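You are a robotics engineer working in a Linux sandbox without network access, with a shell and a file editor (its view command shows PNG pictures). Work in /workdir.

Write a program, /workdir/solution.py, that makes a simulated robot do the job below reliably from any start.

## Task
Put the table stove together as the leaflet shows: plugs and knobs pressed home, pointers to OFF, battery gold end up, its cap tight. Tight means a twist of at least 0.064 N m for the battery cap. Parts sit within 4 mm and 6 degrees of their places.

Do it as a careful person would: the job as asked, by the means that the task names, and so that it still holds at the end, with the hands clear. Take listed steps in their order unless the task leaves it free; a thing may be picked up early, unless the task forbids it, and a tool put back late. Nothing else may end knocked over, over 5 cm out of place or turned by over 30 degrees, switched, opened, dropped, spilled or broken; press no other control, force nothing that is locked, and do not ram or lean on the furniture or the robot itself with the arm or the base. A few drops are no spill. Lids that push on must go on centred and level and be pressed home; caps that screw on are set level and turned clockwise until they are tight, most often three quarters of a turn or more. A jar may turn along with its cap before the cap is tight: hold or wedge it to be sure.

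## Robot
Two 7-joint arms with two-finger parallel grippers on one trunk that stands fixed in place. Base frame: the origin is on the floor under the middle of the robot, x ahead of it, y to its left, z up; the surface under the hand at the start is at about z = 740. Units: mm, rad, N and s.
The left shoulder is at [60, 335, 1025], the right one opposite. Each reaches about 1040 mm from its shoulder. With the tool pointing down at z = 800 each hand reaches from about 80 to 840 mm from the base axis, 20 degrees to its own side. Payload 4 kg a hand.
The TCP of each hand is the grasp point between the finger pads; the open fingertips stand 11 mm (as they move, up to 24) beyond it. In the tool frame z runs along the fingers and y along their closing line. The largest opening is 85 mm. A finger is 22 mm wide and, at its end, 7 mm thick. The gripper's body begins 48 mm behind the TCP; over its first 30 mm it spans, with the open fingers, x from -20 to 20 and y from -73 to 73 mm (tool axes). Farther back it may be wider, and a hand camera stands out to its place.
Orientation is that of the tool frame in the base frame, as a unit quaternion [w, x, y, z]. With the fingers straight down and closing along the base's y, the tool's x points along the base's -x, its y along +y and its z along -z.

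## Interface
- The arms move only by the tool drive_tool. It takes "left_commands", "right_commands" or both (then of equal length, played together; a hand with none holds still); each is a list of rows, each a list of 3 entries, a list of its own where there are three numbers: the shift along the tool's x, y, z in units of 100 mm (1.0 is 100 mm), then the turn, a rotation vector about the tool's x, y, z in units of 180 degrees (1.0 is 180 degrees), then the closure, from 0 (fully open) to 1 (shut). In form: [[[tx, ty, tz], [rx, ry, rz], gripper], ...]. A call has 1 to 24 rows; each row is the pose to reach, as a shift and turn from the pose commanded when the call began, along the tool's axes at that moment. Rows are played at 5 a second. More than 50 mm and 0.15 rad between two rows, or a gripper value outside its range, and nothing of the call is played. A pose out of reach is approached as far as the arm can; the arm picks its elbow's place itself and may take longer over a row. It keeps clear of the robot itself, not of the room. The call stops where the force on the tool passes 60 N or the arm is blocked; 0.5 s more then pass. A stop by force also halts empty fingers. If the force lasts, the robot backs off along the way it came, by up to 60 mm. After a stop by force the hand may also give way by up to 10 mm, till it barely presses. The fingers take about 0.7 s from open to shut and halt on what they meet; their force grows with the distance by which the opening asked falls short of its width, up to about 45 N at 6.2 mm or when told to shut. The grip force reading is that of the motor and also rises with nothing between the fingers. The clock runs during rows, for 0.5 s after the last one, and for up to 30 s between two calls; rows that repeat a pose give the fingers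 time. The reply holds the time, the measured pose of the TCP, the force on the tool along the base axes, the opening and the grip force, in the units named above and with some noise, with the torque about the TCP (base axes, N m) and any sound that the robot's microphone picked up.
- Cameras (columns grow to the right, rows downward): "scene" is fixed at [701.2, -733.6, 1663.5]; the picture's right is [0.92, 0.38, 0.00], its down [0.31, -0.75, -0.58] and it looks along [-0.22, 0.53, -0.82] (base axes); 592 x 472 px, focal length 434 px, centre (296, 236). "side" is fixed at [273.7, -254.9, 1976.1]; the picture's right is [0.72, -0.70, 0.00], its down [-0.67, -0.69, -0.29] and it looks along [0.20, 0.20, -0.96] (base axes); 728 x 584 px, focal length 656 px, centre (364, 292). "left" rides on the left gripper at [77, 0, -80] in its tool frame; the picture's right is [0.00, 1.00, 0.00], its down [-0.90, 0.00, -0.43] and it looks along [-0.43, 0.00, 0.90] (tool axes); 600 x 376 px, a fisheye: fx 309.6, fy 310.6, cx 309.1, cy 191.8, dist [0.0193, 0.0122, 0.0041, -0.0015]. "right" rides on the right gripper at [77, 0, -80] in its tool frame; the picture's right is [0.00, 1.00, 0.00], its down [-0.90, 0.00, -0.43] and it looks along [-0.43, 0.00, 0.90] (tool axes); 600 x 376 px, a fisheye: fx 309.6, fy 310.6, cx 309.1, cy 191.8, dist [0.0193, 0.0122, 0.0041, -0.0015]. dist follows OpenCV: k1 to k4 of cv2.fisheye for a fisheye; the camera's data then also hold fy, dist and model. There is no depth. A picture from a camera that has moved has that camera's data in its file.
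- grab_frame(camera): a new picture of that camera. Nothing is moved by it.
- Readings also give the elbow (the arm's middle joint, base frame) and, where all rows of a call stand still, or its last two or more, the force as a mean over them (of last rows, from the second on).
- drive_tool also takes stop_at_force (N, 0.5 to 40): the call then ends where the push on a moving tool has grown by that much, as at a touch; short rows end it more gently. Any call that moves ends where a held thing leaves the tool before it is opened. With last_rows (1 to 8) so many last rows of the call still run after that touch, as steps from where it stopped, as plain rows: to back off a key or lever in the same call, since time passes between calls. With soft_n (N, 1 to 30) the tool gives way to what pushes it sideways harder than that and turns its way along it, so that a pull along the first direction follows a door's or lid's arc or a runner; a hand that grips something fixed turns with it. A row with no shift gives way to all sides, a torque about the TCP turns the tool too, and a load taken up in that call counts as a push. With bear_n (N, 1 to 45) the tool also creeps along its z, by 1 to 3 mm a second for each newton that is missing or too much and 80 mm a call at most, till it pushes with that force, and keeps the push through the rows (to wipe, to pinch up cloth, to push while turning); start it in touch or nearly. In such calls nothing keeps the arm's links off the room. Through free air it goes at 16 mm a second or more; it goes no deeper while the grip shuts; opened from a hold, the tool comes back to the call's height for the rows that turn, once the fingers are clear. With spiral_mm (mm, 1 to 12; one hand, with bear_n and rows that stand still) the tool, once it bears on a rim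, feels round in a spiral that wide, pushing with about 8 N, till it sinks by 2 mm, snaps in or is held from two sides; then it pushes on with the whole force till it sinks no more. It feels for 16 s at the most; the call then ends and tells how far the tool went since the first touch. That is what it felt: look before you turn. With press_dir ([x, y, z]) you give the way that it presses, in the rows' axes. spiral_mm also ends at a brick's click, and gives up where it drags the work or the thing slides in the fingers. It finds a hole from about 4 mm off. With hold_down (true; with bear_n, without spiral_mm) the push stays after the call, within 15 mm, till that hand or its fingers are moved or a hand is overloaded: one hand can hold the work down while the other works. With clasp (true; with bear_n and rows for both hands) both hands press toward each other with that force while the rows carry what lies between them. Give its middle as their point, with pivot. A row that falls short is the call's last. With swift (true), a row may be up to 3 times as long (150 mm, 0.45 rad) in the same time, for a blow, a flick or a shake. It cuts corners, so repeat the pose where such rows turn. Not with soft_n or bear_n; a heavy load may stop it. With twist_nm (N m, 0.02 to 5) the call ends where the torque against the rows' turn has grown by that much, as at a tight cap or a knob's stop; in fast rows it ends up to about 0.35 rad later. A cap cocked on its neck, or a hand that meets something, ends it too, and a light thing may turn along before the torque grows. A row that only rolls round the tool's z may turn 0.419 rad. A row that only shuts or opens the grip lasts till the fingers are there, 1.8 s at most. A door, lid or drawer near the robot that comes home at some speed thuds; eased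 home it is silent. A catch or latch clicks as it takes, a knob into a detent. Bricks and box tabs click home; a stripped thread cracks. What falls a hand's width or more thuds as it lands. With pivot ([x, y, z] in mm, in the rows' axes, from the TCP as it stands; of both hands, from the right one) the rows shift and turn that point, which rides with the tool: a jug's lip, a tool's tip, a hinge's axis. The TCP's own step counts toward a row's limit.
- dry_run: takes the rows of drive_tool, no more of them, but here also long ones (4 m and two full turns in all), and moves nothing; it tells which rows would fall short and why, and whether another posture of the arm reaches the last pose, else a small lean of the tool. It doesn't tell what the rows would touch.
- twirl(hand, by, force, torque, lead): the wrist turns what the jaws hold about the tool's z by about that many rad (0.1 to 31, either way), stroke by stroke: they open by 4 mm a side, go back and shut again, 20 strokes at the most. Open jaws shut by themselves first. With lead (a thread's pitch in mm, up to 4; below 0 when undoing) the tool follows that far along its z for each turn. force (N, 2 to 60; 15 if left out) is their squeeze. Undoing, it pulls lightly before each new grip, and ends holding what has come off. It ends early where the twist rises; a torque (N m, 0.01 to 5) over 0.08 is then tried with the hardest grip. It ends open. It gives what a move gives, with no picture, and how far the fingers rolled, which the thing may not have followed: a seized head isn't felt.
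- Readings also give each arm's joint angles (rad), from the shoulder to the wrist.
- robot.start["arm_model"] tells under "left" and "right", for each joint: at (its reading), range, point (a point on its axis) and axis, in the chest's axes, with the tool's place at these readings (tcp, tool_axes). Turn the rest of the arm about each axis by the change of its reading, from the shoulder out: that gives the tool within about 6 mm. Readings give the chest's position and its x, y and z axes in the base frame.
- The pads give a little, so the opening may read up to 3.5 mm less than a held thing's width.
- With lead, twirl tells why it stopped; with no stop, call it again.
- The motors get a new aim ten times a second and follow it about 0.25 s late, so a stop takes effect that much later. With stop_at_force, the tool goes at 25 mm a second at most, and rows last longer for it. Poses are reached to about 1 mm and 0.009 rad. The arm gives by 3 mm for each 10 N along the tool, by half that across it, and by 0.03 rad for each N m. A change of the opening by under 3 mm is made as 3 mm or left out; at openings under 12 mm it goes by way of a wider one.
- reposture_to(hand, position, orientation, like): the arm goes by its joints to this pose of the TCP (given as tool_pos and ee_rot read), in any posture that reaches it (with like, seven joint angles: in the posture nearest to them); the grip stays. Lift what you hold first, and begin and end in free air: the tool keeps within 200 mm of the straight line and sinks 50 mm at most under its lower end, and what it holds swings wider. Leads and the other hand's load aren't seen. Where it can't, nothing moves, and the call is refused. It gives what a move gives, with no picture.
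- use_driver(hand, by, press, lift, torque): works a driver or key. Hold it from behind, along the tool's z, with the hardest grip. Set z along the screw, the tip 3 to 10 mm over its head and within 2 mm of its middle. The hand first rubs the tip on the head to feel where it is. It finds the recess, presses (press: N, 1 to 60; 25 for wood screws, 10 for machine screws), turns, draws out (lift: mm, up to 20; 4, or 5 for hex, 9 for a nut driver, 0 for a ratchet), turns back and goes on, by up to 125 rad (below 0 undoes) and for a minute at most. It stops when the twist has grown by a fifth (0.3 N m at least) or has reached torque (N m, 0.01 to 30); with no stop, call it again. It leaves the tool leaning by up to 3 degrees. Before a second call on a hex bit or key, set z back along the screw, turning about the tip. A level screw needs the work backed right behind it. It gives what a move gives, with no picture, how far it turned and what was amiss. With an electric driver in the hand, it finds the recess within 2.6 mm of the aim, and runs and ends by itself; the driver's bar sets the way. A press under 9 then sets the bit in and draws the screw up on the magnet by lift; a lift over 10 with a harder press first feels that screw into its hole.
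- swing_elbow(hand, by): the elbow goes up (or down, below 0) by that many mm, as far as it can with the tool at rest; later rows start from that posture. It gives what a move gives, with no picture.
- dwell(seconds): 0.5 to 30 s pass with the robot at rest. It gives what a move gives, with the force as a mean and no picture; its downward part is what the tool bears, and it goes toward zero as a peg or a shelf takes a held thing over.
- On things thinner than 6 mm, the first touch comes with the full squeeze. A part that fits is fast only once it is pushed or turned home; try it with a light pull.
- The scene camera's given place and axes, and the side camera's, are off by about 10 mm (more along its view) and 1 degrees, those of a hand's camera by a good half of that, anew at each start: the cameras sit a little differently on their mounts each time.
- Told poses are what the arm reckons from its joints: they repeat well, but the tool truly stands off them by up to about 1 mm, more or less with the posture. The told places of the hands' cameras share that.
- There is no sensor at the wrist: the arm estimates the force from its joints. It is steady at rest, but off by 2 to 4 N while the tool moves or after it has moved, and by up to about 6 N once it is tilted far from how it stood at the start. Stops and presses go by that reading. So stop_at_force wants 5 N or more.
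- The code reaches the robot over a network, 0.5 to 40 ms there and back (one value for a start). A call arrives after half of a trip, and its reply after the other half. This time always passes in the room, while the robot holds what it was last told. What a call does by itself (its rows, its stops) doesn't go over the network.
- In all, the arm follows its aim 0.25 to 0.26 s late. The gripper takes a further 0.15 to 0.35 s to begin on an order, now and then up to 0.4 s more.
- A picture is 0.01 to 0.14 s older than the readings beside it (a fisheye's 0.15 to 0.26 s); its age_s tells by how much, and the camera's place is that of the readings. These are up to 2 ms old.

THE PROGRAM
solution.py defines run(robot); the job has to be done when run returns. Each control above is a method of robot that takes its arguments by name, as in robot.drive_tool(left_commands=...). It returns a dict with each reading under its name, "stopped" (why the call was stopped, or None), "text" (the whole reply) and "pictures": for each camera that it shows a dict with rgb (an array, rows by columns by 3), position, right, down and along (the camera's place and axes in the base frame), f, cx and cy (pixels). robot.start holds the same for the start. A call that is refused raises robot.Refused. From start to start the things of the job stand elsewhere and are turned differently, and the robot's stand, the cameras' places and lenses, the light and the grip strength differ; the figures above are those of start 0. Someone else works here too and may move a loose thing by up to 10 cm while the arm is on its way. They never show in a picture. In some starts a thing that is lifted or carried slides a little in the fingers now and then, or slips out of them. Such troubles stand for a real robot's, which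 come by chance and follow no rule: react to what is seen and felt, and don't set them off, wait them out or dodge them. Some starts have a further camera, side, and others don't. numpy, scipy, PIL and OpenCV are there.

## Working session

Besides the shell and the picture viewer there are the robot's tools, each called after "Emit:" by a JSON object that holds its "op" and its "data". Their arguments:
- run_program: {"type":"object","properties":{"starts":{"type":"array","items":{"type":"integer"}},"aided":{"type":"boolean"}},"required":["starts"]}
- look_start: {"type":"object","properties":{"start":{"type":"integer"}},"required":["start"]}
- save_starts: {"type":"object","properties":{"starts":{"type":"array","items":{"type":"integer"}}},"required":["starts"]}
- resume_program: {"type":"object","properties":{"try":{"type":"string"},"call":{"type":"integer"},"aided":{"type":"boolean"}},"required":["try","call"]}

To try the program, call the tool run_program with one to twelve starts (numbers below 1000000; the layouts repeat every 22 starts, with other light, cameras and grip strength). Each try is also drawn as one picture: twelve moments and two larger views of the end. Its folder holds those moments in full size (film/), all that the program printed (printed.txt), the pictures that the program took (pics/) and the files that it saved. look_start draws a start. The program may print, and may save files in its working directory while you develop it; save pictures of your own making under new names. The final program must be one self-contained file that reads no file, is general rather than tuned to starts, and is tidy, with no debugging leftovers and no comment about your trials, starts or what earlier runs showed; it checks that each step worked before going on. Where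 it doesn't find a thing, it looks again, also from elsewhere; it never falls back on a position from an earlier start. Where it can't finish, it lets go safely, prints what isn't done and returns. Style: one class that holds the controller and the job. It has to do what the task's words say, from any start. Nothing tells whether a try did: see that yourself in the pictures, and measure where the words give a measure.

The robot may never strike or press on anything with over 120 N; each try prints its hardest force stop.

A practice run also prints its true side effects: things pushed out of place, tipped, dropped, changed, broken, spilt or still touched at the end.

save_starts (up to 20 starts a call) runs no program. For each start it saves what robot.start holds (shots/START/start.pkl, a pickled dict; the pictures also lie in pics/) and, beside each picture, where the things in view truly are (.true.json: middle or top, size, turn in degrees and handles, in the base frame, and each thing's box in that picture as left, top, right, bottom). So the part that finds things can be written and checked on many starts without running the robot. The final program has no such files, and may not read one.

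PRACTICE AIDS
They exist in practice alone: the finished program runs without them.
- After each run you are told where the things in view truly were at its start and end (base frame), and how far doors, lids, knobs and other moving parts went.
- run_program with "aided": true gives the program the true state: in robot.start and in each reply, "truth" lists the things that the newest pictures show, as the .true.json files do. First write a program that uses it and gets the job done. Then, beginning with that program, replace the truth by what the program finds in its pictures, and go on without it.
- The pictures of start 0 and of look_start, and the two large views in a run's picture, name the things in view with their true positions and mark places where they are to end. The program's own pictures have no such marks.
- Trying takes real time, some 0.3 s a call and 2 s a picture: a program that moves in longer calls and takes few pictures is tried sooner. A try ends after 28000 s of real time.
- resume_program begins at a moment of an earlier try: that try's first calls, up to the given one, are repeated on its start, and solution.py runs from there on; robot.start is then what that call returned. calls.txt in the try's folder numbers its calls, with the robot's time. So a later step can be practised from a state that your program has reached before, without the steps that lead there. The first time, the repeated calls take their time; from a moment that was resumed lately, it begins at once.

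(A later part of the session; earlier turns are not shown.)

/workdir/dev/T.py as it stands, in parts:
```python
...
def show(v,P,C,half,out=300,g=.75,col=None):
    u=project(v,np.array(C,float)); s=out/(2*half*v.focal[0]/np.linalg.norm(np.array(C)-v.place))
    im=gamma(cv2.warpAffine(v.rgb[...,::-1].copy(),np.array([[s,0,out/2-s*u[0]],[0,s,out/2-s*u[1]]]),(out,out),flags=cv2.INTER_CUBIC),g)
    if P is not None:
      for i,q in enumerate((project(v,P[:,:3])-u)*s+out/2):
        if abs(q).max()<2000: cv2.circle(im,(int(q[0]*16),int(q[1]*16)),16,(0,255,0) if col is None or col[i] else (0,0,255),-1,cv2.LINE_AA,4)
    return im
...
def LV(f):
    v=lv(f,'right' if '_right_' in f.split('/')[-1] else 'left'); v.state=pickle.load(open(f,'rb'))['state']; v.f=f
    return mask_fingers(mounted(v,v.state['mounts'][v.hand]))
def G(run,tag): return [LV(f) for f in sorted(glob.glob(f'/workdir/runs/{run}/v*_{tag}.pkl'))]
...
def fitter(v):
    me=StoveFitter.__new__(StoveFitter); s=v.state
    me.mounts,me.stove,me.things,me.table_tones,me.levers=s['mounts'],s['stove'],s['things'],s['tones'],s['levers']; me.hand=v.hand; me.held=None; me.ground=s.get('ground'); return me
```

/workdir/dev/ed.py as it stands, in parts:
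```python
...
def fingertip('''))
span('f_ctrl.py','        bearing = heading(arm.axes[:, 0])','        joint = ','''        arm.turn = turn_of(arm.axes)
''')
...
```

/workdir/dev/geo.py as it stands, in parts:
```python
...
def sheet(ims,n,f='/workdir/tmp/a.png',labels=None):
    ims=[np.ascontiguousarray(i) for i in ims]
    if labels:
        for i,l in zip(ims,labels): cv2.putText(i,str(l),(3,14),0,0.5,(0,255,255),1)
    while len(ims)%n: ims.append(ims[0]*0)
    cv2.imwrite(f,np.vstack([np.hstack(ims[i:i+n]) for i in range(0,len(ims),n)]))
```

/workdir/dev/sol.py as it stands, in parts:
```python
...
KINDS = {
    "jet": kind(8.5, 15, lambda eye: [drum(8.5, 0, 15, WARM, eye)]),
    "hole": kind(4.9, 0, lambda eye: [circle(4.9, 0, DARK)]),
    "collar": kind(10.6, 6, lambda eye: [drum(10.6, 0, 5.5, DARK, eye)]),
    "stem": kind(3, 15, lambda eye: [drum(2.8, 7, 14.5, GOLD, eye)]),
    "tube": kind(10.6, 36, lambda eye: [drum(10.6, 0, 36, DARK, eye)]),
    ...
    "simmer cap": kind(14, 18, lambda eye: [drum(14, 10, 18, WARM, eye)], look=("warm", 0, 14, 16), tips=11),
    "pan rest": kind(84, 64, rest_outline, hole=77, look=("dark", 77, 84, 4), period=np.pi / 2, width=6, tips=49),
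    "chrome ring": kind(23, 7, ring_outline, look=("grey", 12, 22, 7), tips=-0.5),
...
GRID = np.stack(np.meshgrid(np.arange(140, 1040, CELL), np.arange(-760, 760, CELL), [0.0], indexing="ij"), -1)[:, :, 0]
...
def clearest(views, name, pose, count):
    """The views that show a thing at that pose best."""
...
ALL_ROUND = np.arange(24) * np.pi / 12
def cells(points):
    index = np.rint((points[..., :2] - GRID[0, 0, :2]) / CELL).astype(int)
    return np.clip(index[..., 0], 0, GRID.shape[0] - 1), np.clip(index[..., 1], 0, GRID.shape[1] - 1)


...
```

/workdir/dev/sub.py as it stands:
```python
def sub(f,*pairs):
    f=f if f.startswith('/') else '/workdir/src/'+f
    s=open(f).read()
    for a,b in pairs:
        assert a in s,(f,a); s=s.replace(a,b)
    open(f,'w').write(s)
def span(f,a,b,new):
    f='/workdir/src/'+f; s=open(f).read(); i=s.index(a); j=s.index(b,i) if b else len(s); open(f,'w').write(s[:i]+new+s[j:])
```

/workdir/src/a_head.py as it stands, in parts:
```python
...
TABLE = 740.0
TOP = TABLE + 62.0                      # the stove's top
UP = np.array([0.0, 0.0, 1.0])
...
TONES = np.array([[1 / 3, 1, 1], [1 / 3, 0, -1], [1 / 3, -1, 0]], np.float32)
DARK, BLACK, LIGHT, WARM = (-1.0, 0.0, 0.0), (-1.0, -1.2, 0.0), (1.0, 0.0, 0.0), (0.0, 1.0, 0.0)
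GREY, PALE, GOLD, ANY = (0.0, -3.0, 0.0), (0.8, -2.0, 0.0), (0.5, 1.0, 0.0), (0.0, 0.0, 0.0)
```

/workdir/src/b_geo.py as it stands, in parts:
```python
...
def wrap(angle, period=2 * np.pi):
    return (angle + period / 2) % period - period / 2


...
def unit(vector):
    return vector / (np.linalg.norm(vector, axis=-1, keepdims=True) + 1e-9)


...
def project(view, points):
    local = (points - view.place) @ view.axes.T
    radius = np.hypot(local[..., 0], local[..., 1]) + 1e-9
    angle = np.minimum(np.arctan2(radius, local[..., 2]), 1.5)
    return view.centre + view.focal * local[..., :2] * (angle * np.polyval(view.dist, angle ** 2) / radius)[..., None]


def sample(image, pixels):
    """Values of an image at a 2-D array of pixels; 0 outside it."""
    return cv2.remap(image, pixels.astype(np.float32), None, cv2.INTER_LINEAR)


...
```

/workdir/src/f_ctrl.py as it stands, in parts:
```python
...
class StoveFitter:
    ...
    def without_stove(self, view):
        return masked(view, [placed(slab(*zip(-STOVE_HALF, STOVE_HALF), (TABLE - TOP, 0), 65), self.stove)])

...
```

View /workdir/runs/022_start51/film.png

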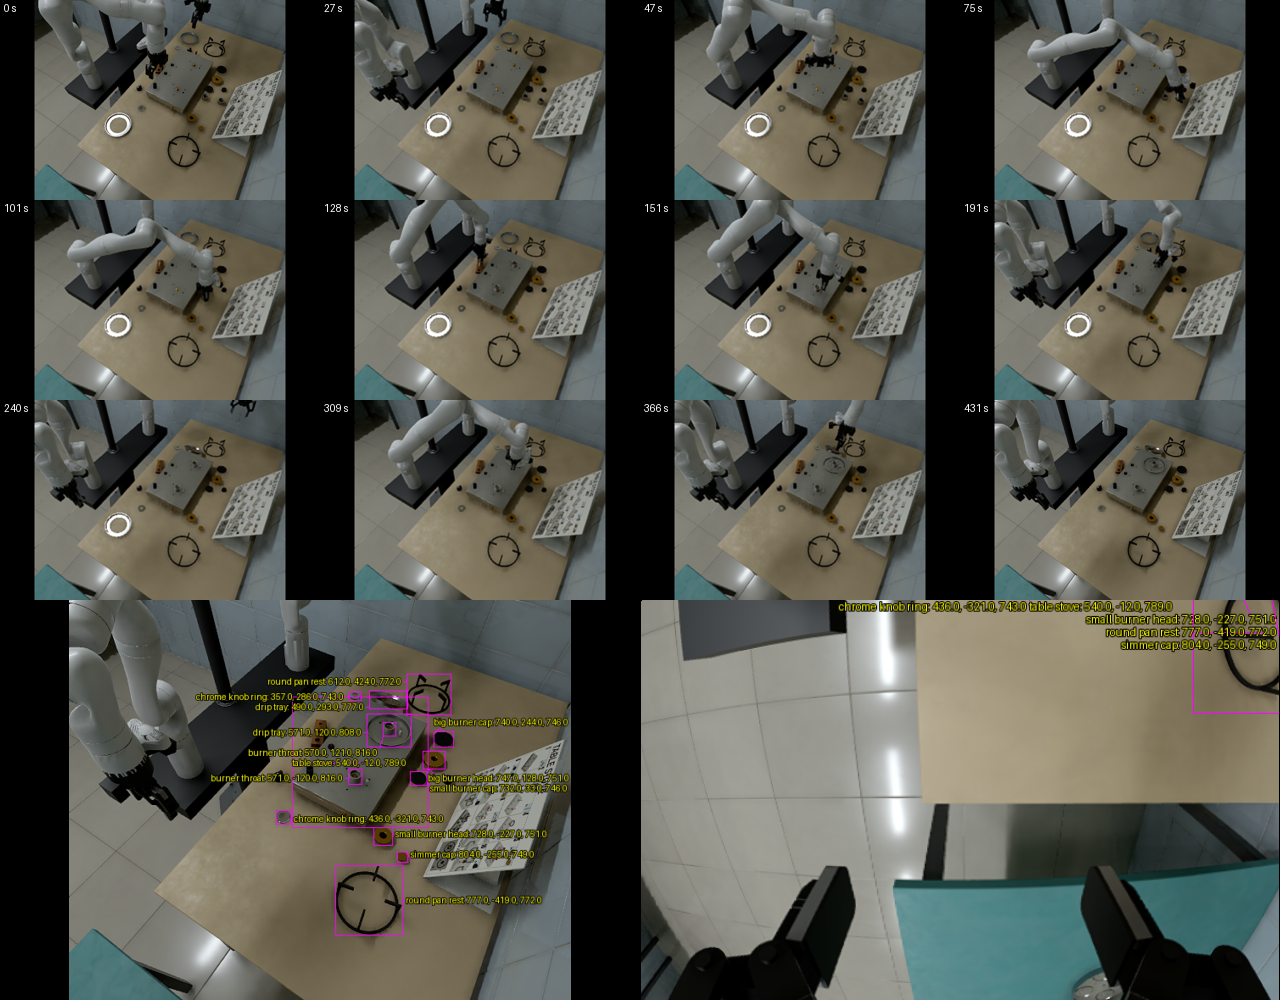

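```bash
cd /workdir
grep REST runs/020_start*/log.txt | sed 's/.*start//; s/log.txt://' | cut -c1-230 | sed "s/'box.*//" | head -50; cat dev/geo.py | grep -n "def sheet" -A10
```

```text
14/  82.3 REST battery [{'name': 'ignition battery', 'centre': [573.0, 20.0, 7.0], 'size': [14.0, 14.0, 50.0], 'yaw': 62.0, 'tilt': 90, 'foot_top_z': [-3.0, 17.0]}]
14/ 117.4 REST battery cap [{'name': 'simmer cap', 'centre': [819.0, -253.0, 749.0], 'size': [28.0, 28.0, 18.0], 'yaw': -13.0, 'tilt': 0, 'foot_top_z': [740.0, 758.0]}]
14/ 142.4 REST knob []
14/ 174.4 REST simmer cap [{'name': 'simmer cap', 'centre': [883.0, -292.0, 749.0], 'size': [28.0, 28.0, 18.0], 'yaw': 112.0, 'tilt': 180, 'foot_top_z': [740.0, 758.0]}]
14/ 198.8 REST spark plug [{'name': 'spark plug', 'centre': [350.0, 125.0, 744.0], 'size': [8.0, 8.0, 50.0], 'yaw': -176.0, 'tilt': 90, 'foot_top_z': [738.0, 750.0]}]
14/ 233.0 REST throat [{'name': 'burner throat', 'centre': [830.0, 159.0, 754.0], 'size': [38.0, 38.0, 28.0], 'yaw': 122.0, 'tilt': 0, 'foot_top_z': [740.0, 768.0]}]
14/ 258.8 REST chrome ring [{'name': 'chrome knob ring', 'centre': [326.0, -115.0, 743.0], 'size': [46.0, 46.0, 7.0], 'yaw': 62.0, 'tilt': 0, 'foot_top_z': [740.0, 747.0]}]
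14/ 291.6 REST small cap [{'name': 'small burner cap', 'centre': [855.0, -168.0, 748.0], 'size': [52.0, 52.0, 13.0], 'yaw': -95.0, 'tilt': 14, 'foot_top_z': [735.0, 762.0]}]
14/ 323.6 REST knob []
14/ 380.1 REST big cap [{'name': 'big burner cap', 'centre': [804.0, 379.0, 746.0], 'size': [68.0, 68.0, 13.0], 'yaw': -113.0, 'tilt': 180, 'foot_top_z': [740.0, 753.0]}]
14/ 477.1 REST chrome ring [{'name': 'chrome knob ring', 'centre': [346.0, 228.0, 743.0], 'size': [46.0, 46.0, 7.0], 'yaw': -8.0, 'tilt': 0, 'foot_top_z': [740.0, 747.0]}]
14/ 507.1 REST drip tray [{'name': 'drip tray', 'centre': [378.0, 433.0, 746.0], 'size': [150.0, 150.0, 13.0], 'yaw': -158.0, 'tilt': 0, 'foot_top_z': [740.0, 753.0]}]
15/  82.6 REST battery [{'name': 'ignition battery', 'centre': [389.0, 250.0, 747.0], 'size': [14.0, 14.0, 50.0], 'yaw': 171.0, 'tilt': 90, 'foot_top_z': [740.0, 754.0]}]
15/ 110.9 REST battery cap [{'name': 'simmer cap', 'centre': [802.0, -27.0, 749.0], 'size': [28.0, 28.0, 18.0], 'yaw': 84.0, 'tilt': 0, 'foot_top_z': [740.0, 758.0]}]
15/ 139.4 REST knob []
15/ 169.2 REST simmer cap [{'name': 'simmer cap', 'centre': [761.0, 23.0, 749.0], 'size': [28.0, 28.0, 18.0], 'yaw': 63.0, 'tilt': 0, 'foot_top_z': [740.0, 758.0]}]
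15/ 199.6 REST spark plug [{'name': 'spark plug', 'centre': [320.0, 42.0, 754.0], 'size': [8.0, 8.0, 50.0], 'yaw': -68.0, 'tilt': 123, 'foot_top_z': [736.0, 773.0]}]
15/ 232.1 REST throat [{'name': 'burner throat', 'centre': [789.0, 155.0, 759.0], 'size': [38.0, 38.0, 28.0], 'yaw': -85.0, 'tilt': 90, 'foot_top_z': [735.0, 783.0]}]
15/ 259.9 REST chrome ring [{'name': 'chrome knob ring', 'centre': [344.0, -131.0, 743.0], 'size': [46.0, 46.0, 7.0], 'yaw': -120.0, 'tilt': 0, 'foot_top_z': [740.0, 747.0]}]
15/ 294.3 REST small cap [{'name': 'small burner cap', 'centre': [893.0, -264.0, 746.0], 'size': [52.0, 52.0, 13.0], 'yaw': -1.0, 'tilt': 0, 'foot_top_z': [740.0, 753.0]}]
15/ 316.8 REST small head [{'name': 'small burner head', 'centre': [839.0, -168.0, 752.0], 'size': [54.0, 54.0, 23.0], 'yaw': -73.0, 'tilt': 180, 'foot_top_z': [740.0, 763.0]}]
15/ 342.1 REST knob []
15/ 371.4 REST throat [{'name': 'burner throat', 'centre': [867.0, -76.0, 763.0], 'size': [38.0, 38.0, 28.0], 'yaw': 23.0, 'tilt': 48, 'foot_top_z': [736.0, 789.0]}]
15/ 400.7 REST big cap []
15/ 440.3 REST chrome ring []
15/ 469.0 REST drip tray []
19/  81.3 REST battery [{'name': 'ignition battery', 'centre': [313.0, -227.0, 765.0], 'size': [14.0, 14.0, 50.0], 'yaw': -85.0, 'tilt': 0, 'foot_top_z': [740.0, 790.0]}]
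19/ 113.6 REST battery cap [{'name': 'simmer cap', 'centre': [746.0, -133.0, 749.0], 'size': [28.0, 28.0, 18.0], 'yaw': -53.0, 'tilt': 0, 'foot_top_z': [740.0, 758.0]}]
19/ 139.1 REST knob []
19/ 172.3 REST simmer cap [{'name': 'simmer cap', 'centre': [800.0, -128.0, 754.0], 'size': [28.0, 28.0, 18.0], 'yaw': -69.0, 'tilt': 90, 'foot_top_z': [736.0, 772.0]}]
19/ 196.7 REST spark plug [{'name': 'spark plug', 'centre': [328.0, 130.0, 764.0], 'size': [8.0, 8.0, 50.0], 'yaw': -36.0, 'tilt': 90, 'foot_top_z': [759.0, 769.0]}]
19/ 230.8 REST throat []
19/ 257.8 REST chrome ring []
19/ 291.2 REST small cap []
19/ 318.3 REST small head []
19/ 345.1 REST knob []
19/ 387.5 REST big cap []
19/ 414.9 REST big head []
19/ 442.7 REST chrome ring []
19/ 474.4 REST drip tray []
30:def sheet(ims,n,f='/workdir/tmp/a.png',labels=None):
31-    ims=[np.ascontiguousarray(i) for i in ims]
32-    if labels:
33-        for i,l in zip(ims,labels): cv2.putText(i,str(l),(3,14),0,0.5,(0,255,255),1)
34-    while len(ims)%n: ims.append(ims[0]*0)
35-    cv2.imwrite(f,np.vstack([np.hstack(ims[i:i+n]) for i in range(0,len(ims),n)]))
```

```bash
cd /workdir/dev && cat > t14.py <<'E'
from T import *
import re
ims=[];lab=[]
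for s in 14,15,19:
    L=[l for l in open(f'../runs/020_start{s}/log.txt') if 'REST' in l or ' pic ' in l]
    for i,l in enumerate(L):
        if 'REST' not in l: continue
        name=l.split('REST ')[1].split(' [')[0]; t=eval(l[l.index('['):])
        if not t or t[0]['tilt']==0 or t[0]['centre'][2]<700: continue
        for l2 in L[i+1:i+3]:
            if 'near' not in l2: continue
            v=LV(glob.glob(f'../runs/020_start{s}/v%03d_*'%int(l2.split()[2]))[0])
            ims.append(show(v,None,t[0]['centre'],45,230)); lab.append(f'{s} {name} {t[0]["tilt"]}')
sheet(ims,6,labels=lab)
E
python t14.py
```

```text
(no output)
```

View /workdir/tmp/a.png

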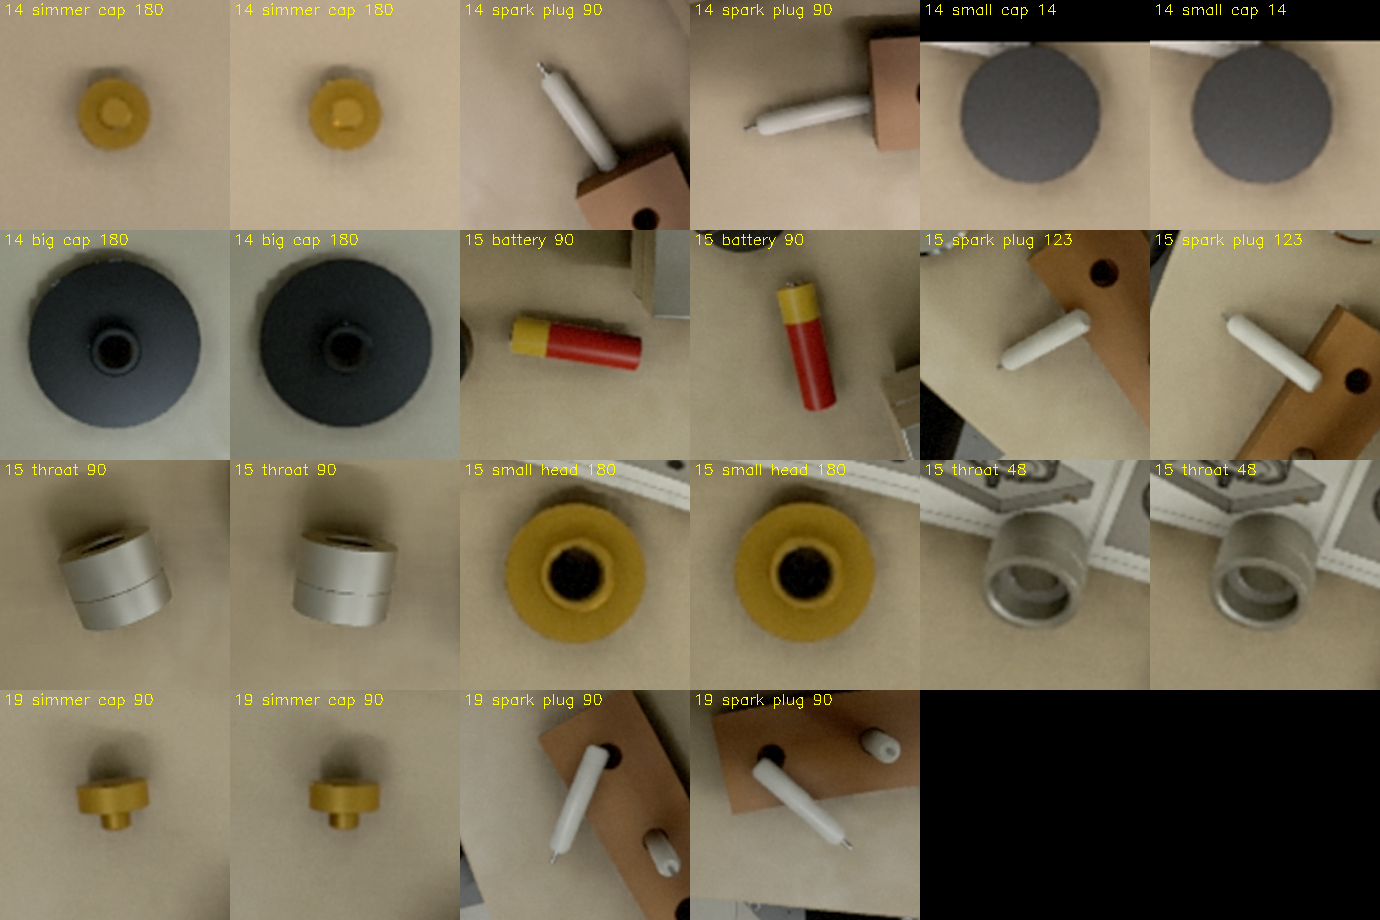

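```bash
cd /workdir/src && git -C /workdir status >/dev/null 2>&1; mkdir -p ../bak && cp -r ../src ../bak/src_022 && mv g_job.py h_job.py && mv f_ctrl.py g_ctrl.py && cat > f_fallen.py <<'E'


# ---------------------------------------------------------------- parts that have fallen
# A fallen part is a set of cylinders (radius, z0, z1) on one axis; a negative radius is a hole.
# Guesses of how it lies are rows of six: the middle of its first cylinder, and its axis.

def body(tone, cylinders, marks=()):
    """marks: further cylinders that tell its ends apart; a part without any is taken to be right side up."""
    return Record(tone=np.array(tone), cylinders=cylinders, marks=list(marks), middle=np.mean(cylinders[0][1:]))


BODIES = {
    "throat": body(GREY, [(19, 0, 28)], [(15.6, 28, 28), (9.5, 0, 0)]),
    "spark plug": body(PALE, [(4, 0, 44)], [(0.9, 45, 50)]),
    "drip tray": body(GREY, [(75, 13, 13), (-50, 0, 1)]),
    "big head": body(WARM, [(35, 11.5, 23)], [(14.5, 0, 0)]),
    "small head": body(WARM, [(27, 11.5, 23)], [(14.5, 0, 0)]),
    "big cap": body(BLACK, [(34, 6.3, 13)], [(10, 0, 0)]),
    "small cap": body(BLACK, [(26, 6.3, 13)], [(10, 0, 0)]),
    "simmer cap": body(WARM, [(14, 10, 18)], [(6, 0, 8)]),
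    "pan rest": body(DARK, [(84, 0, 7), (-77, 0, 7)]),
    "chrome ring": body(GREY, [(23, 0, 7), (-11.5, 0, 7)]),
    "knob": body(BLACK, [(18, 0, 12)], [(6, 20, 28)]),
    "battery": body(WARM, [(7, 0, 49)], [(7, 36, 36)]),
    "battery cap": body(BLACK, [(15, 0, 16)], [(12, 0, 0)]),
}


def silhouette(view, feet, axes, radius, z0, z1):
    """For a cylinder on each of many axes: points round its silhouette, and steps of a pixel out of it."""
    rays = feet + axes * (z0 + z1) / 2 - view.place
    across = unit(np.cross(axes, rays))
    along = unit(np.cross(rays, across))
    frontal = (axes * unit(rays)).sum(-1, keepdims=True)
    heights = np.linspace(z0, z1, int((z1 - z0) / 5) + 2)[1:-1]
    angles = np.r_[np.arange(0.5, 16) * np.pi / 8, np.repeat([0, np.pi], len(heights))][:, None]
    z = np.r_[np.repeat([z1, z0], 8), heights, heights][:, None]
    spokes = np.cos(angles) * across + np.sin(angles) * np.sign(frontal) * np.cross(axes, across)
    outward = unit(np.cos(angles) * (np.abs(frontal) + 0.01) * across + np.sin(angles) * along)
    return feet + z * axes + radius * spokes, outward * np.linalg.norm(rays, axis=-1, keepdims=True) / view.focal[0]


def contrast(views, shape, guesses, gap, marks=False):
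    """How well (up to 1) the pictures change across each guess's silhouette, gap pixels to either side."""
    axes, total, seen, count = guesses[:, None, 3:], 0.0, 0, 0
    for view in views:
        for cylinder in shape.marks if marks else shape.cylinders:
            points, outward = silhouette(view, guesses[:, None, :3] - shape.middle * axes, axes, *cylinder)
            inner, outer = project(view, points - gap * outward), project(view, points + gap * outward)
            change = np.log((sample(view.colour, inner) + 1) / (sample(view.colour, outer) + 1)) @ TONES
            rise = np.tanh(np.linalg.norm(change * [1.5, 2.0, 2.0], axis=2) / 0.25)
            if not marks:
                rise = (rise + np.tanh(change @ shape.tone / 0.2)) / 2
            free = np.minimum(sample(view.free, inner), sample(view.free, outer))
            visible = free > np.where(points[..., 2] > TOP - 2, 0.49, 0.99)
            total, seen, count = total + (rise * visible).sum(1), seen + visible.sum(1), count + points.shape[1]
    return total / np.maximum(seen, 0.6 * count)


def body_points(shape, guesses):
    """Points round the rims of a part, for each guess."""
    axes = guesses[:, None, 3:]
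    across = unit(np.cross(axes, UP + [1e-3, 0, 0]))
    spokes = np.cos(ALL_ROUND[::2, None]) * across + np.sin(ALL_ROUND[::2, None]) * np.cross(axes, across)
    return guesses[:, None, :3] + np.hstack([radius * spokes + (z - shape.middle) * axes
                                             for radius, *ends in shape.cylinders + shape.marks for z in set(ends)])


def sunk(heights, points):
    """How deep each set of points lies in a height map; below 0 it is in the air."""
    return (heights[cells(points)] - points[..., 2]).max(-1)


def implausibility(bounds, shape, guesses):
    """A cost for guesses that lie inside known things or rest on nothing."""
    points = body_points(shape, guesses)
    return np.clip(np.maximum(sunk(bounds[0], points), -sunk(bounds[1], points)) - 2, 0, 10) / 40


def guess_poses(views, name, bounds, place, spread, count):
    """The guess round a place that agrees best with the views, and how well.
    bounds: the least and the most that the height of known things may be."""
    shape, dice = BODIES[name], np.random.default_rng(0)
    axes = unit(dice.normal(size=(count, 3)) * dice.choice([[0, 0, 1], [1, 1, 0], [1, 1, 0], [1, 1, 1]], count))
    guesses = np.c_[place[:2] + dice.uniform(-spread, spread, (count, 2)), np.zeros(count), axes]
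    if not shape.marks:
        guesses[:, 3:] = unit(axes + 1.2 * UP)
    guesses[:, 2] = sunk(bounds[0], body_points(shape, guesses))
    size = np.repeat([1, max(KINDS[name].radius, KINDS[name].height / 2)], 3)
    for shift in np.geomspace(4, 0.5, 8):
        scores = contrast(views, shape, guesses, 0.7 + 0.6 * shift) - implausibility(bounds, shape, guesses)
        best = guesses[np.argsort(-scores)[:int(8 * shift)]]
        guesses = np.vstack([best, dice.choice(best, count // 20) + shift * dice.normal(size=(count // 20, 6)) / size / 2])
        guesses[:, 3:] = unit(guesses[:, 3:])
    return best[0], scores.max()
E
cd ../dev && sed -i "s/'f_ctrl.py'/'g_ctrl.py'/" sub.py && cat > t15.py <<'E'
from T import *
def half(me,v): return Record(**{**vars(v),'free':(v.free+me.without_stove(v).free)/2})
def bounds(me):
    h=me.heights(); return cv2.erode(h,np.ones((7,7))),h
def draw(v,name,g,out=200):
    sh=BODIES[name]; ax=g[None,None,3:]; P=np.vstack([silhouette(v,g[None,None,:3]-sh.middle*ax,ax,*c)[0][0] for c in sh.cylinders+sh.marks])
    return show(v,P,g[:3],max(45,KINDS[name].radius*1.3),out)
if __name__=='__main__':
  ims=[];lab=[]
  for run,name in ('022_start46','throat'),('022_start51','drip tray'),('022_start51','battery'),('022_start45','small cap'):
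    V=G(run,'search-*')[-12:]; me=fitter(V[-1]); me.ground=me.ground.astype(float); me.table=V[-1].state['table']; V=[half(me,v) for v in V]
    me.things=[t for t in me.things if t.name!=name or t.mounted]
    B=bounds(me); t0=time.time(); R=[]
    for p in GRID[25::50,25::50][me.table[25::50,25::50]]:
        W=clearest(V,name,np.r_[p[:2],TABLE,0],3); R.append((*guess_poses(W,name,B,p,52,6000),W))
    R.sort(key=lambda r:-r[1]); print(run,name,len(V),len(R),time.time()-t0)
    for g,s,W in R[:7]: print(g,round(s,2)); ims.append(draw(W[0],name,g)); lab.append('%s %.2f'%(name,s))
  sheet(ims,7,labels=lab)
E
python t15.py
```

```text
022_start46 throat 12 104 14.464984893798828
[ 769.35 -257.43  773.      0.08    0.33    0.94] 0.77
[ 769.48 -257.74  771.22    0.1     0.33    0.94] 0.76
[876.19 265.81 786.02   0.42   0.16  -0.9 ] 0.74
[876.29  15.86 782.56  -0.45  -0.06   0.89] 0.71
[ 836.41 -176.19  757.82   -0.28    0.96   -0.06] 0.68
[686.16 271.88 756.75   0.02  -0.22   0.98] 0.68
[ 876.98 -110.46  789.37   -0.4     0.06   -0.91] 0.67
022_start51 drip tray 12 112 16.25727128982544
[490.1  298.02 779.97  -0.02   0.41   0.91] 0.86
[1030.4  -612.75  797.37    0.73   -0.03    0.68] 0.56
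[1032.22 -550.31  796.63    0.74   -0.03    0.67] 0.53
[1037.    443.97  792.6     0.73    0.01    0.69] 0.51
[ 940.83 -669.13  800.     -0.09   -0.79    0.61] 0.48
[339.42  46.66 802.8   -0.75  -0.27   0.6 ] 0.48
[1031.25  592.39  796.66    0.74   -0.      0.68] 0.47
022_start51 battery 12 112 18.21094584465027
[492.88 273.82 747.39   0.72   0.69  -0.1 ] 0.8
[ 741.65 -217.01  789.3     0.1     0.14   -0.98] 0.74
[ 741.14 -213.29  788.76   -0.04   -0.01    1.  ] 0.74
[551.7  349.38 763.62  -0.32  -0.35  -0.88] 0.68
[354.22  83.23 765.     0.02   0.19   0.98] 0.63
[448.52 301.01 763.33   0.33  -0.23   0.92] 0.62
[378.02   0.16 763.72  -0.33   0.94   0.11] 0.61
022_start45 small cap 12 112 13.454427719116211
[ 740.55 -307.74  744.31   -0.01    0.11   -0.99] 1.0
[ 740.59 -307.83  743.95   -0.04    0.09   -1.  ] 1.0
[ 744.44 -489.8   762.12    0.09   -0.72    0.69] 0.99
[ 663.49 -391.64  765.08   -0.89    0.33   -0.3 ] 0.98
[ 815.53 -479.47  761.03   -0.29   -0.7     0.65] 0.97
[666.36 540.01 766.    -0.08   0.95   0.29] 0.96
[672.4  540.07 765.99   0.01  -0.96  -0.29] 0.96
```

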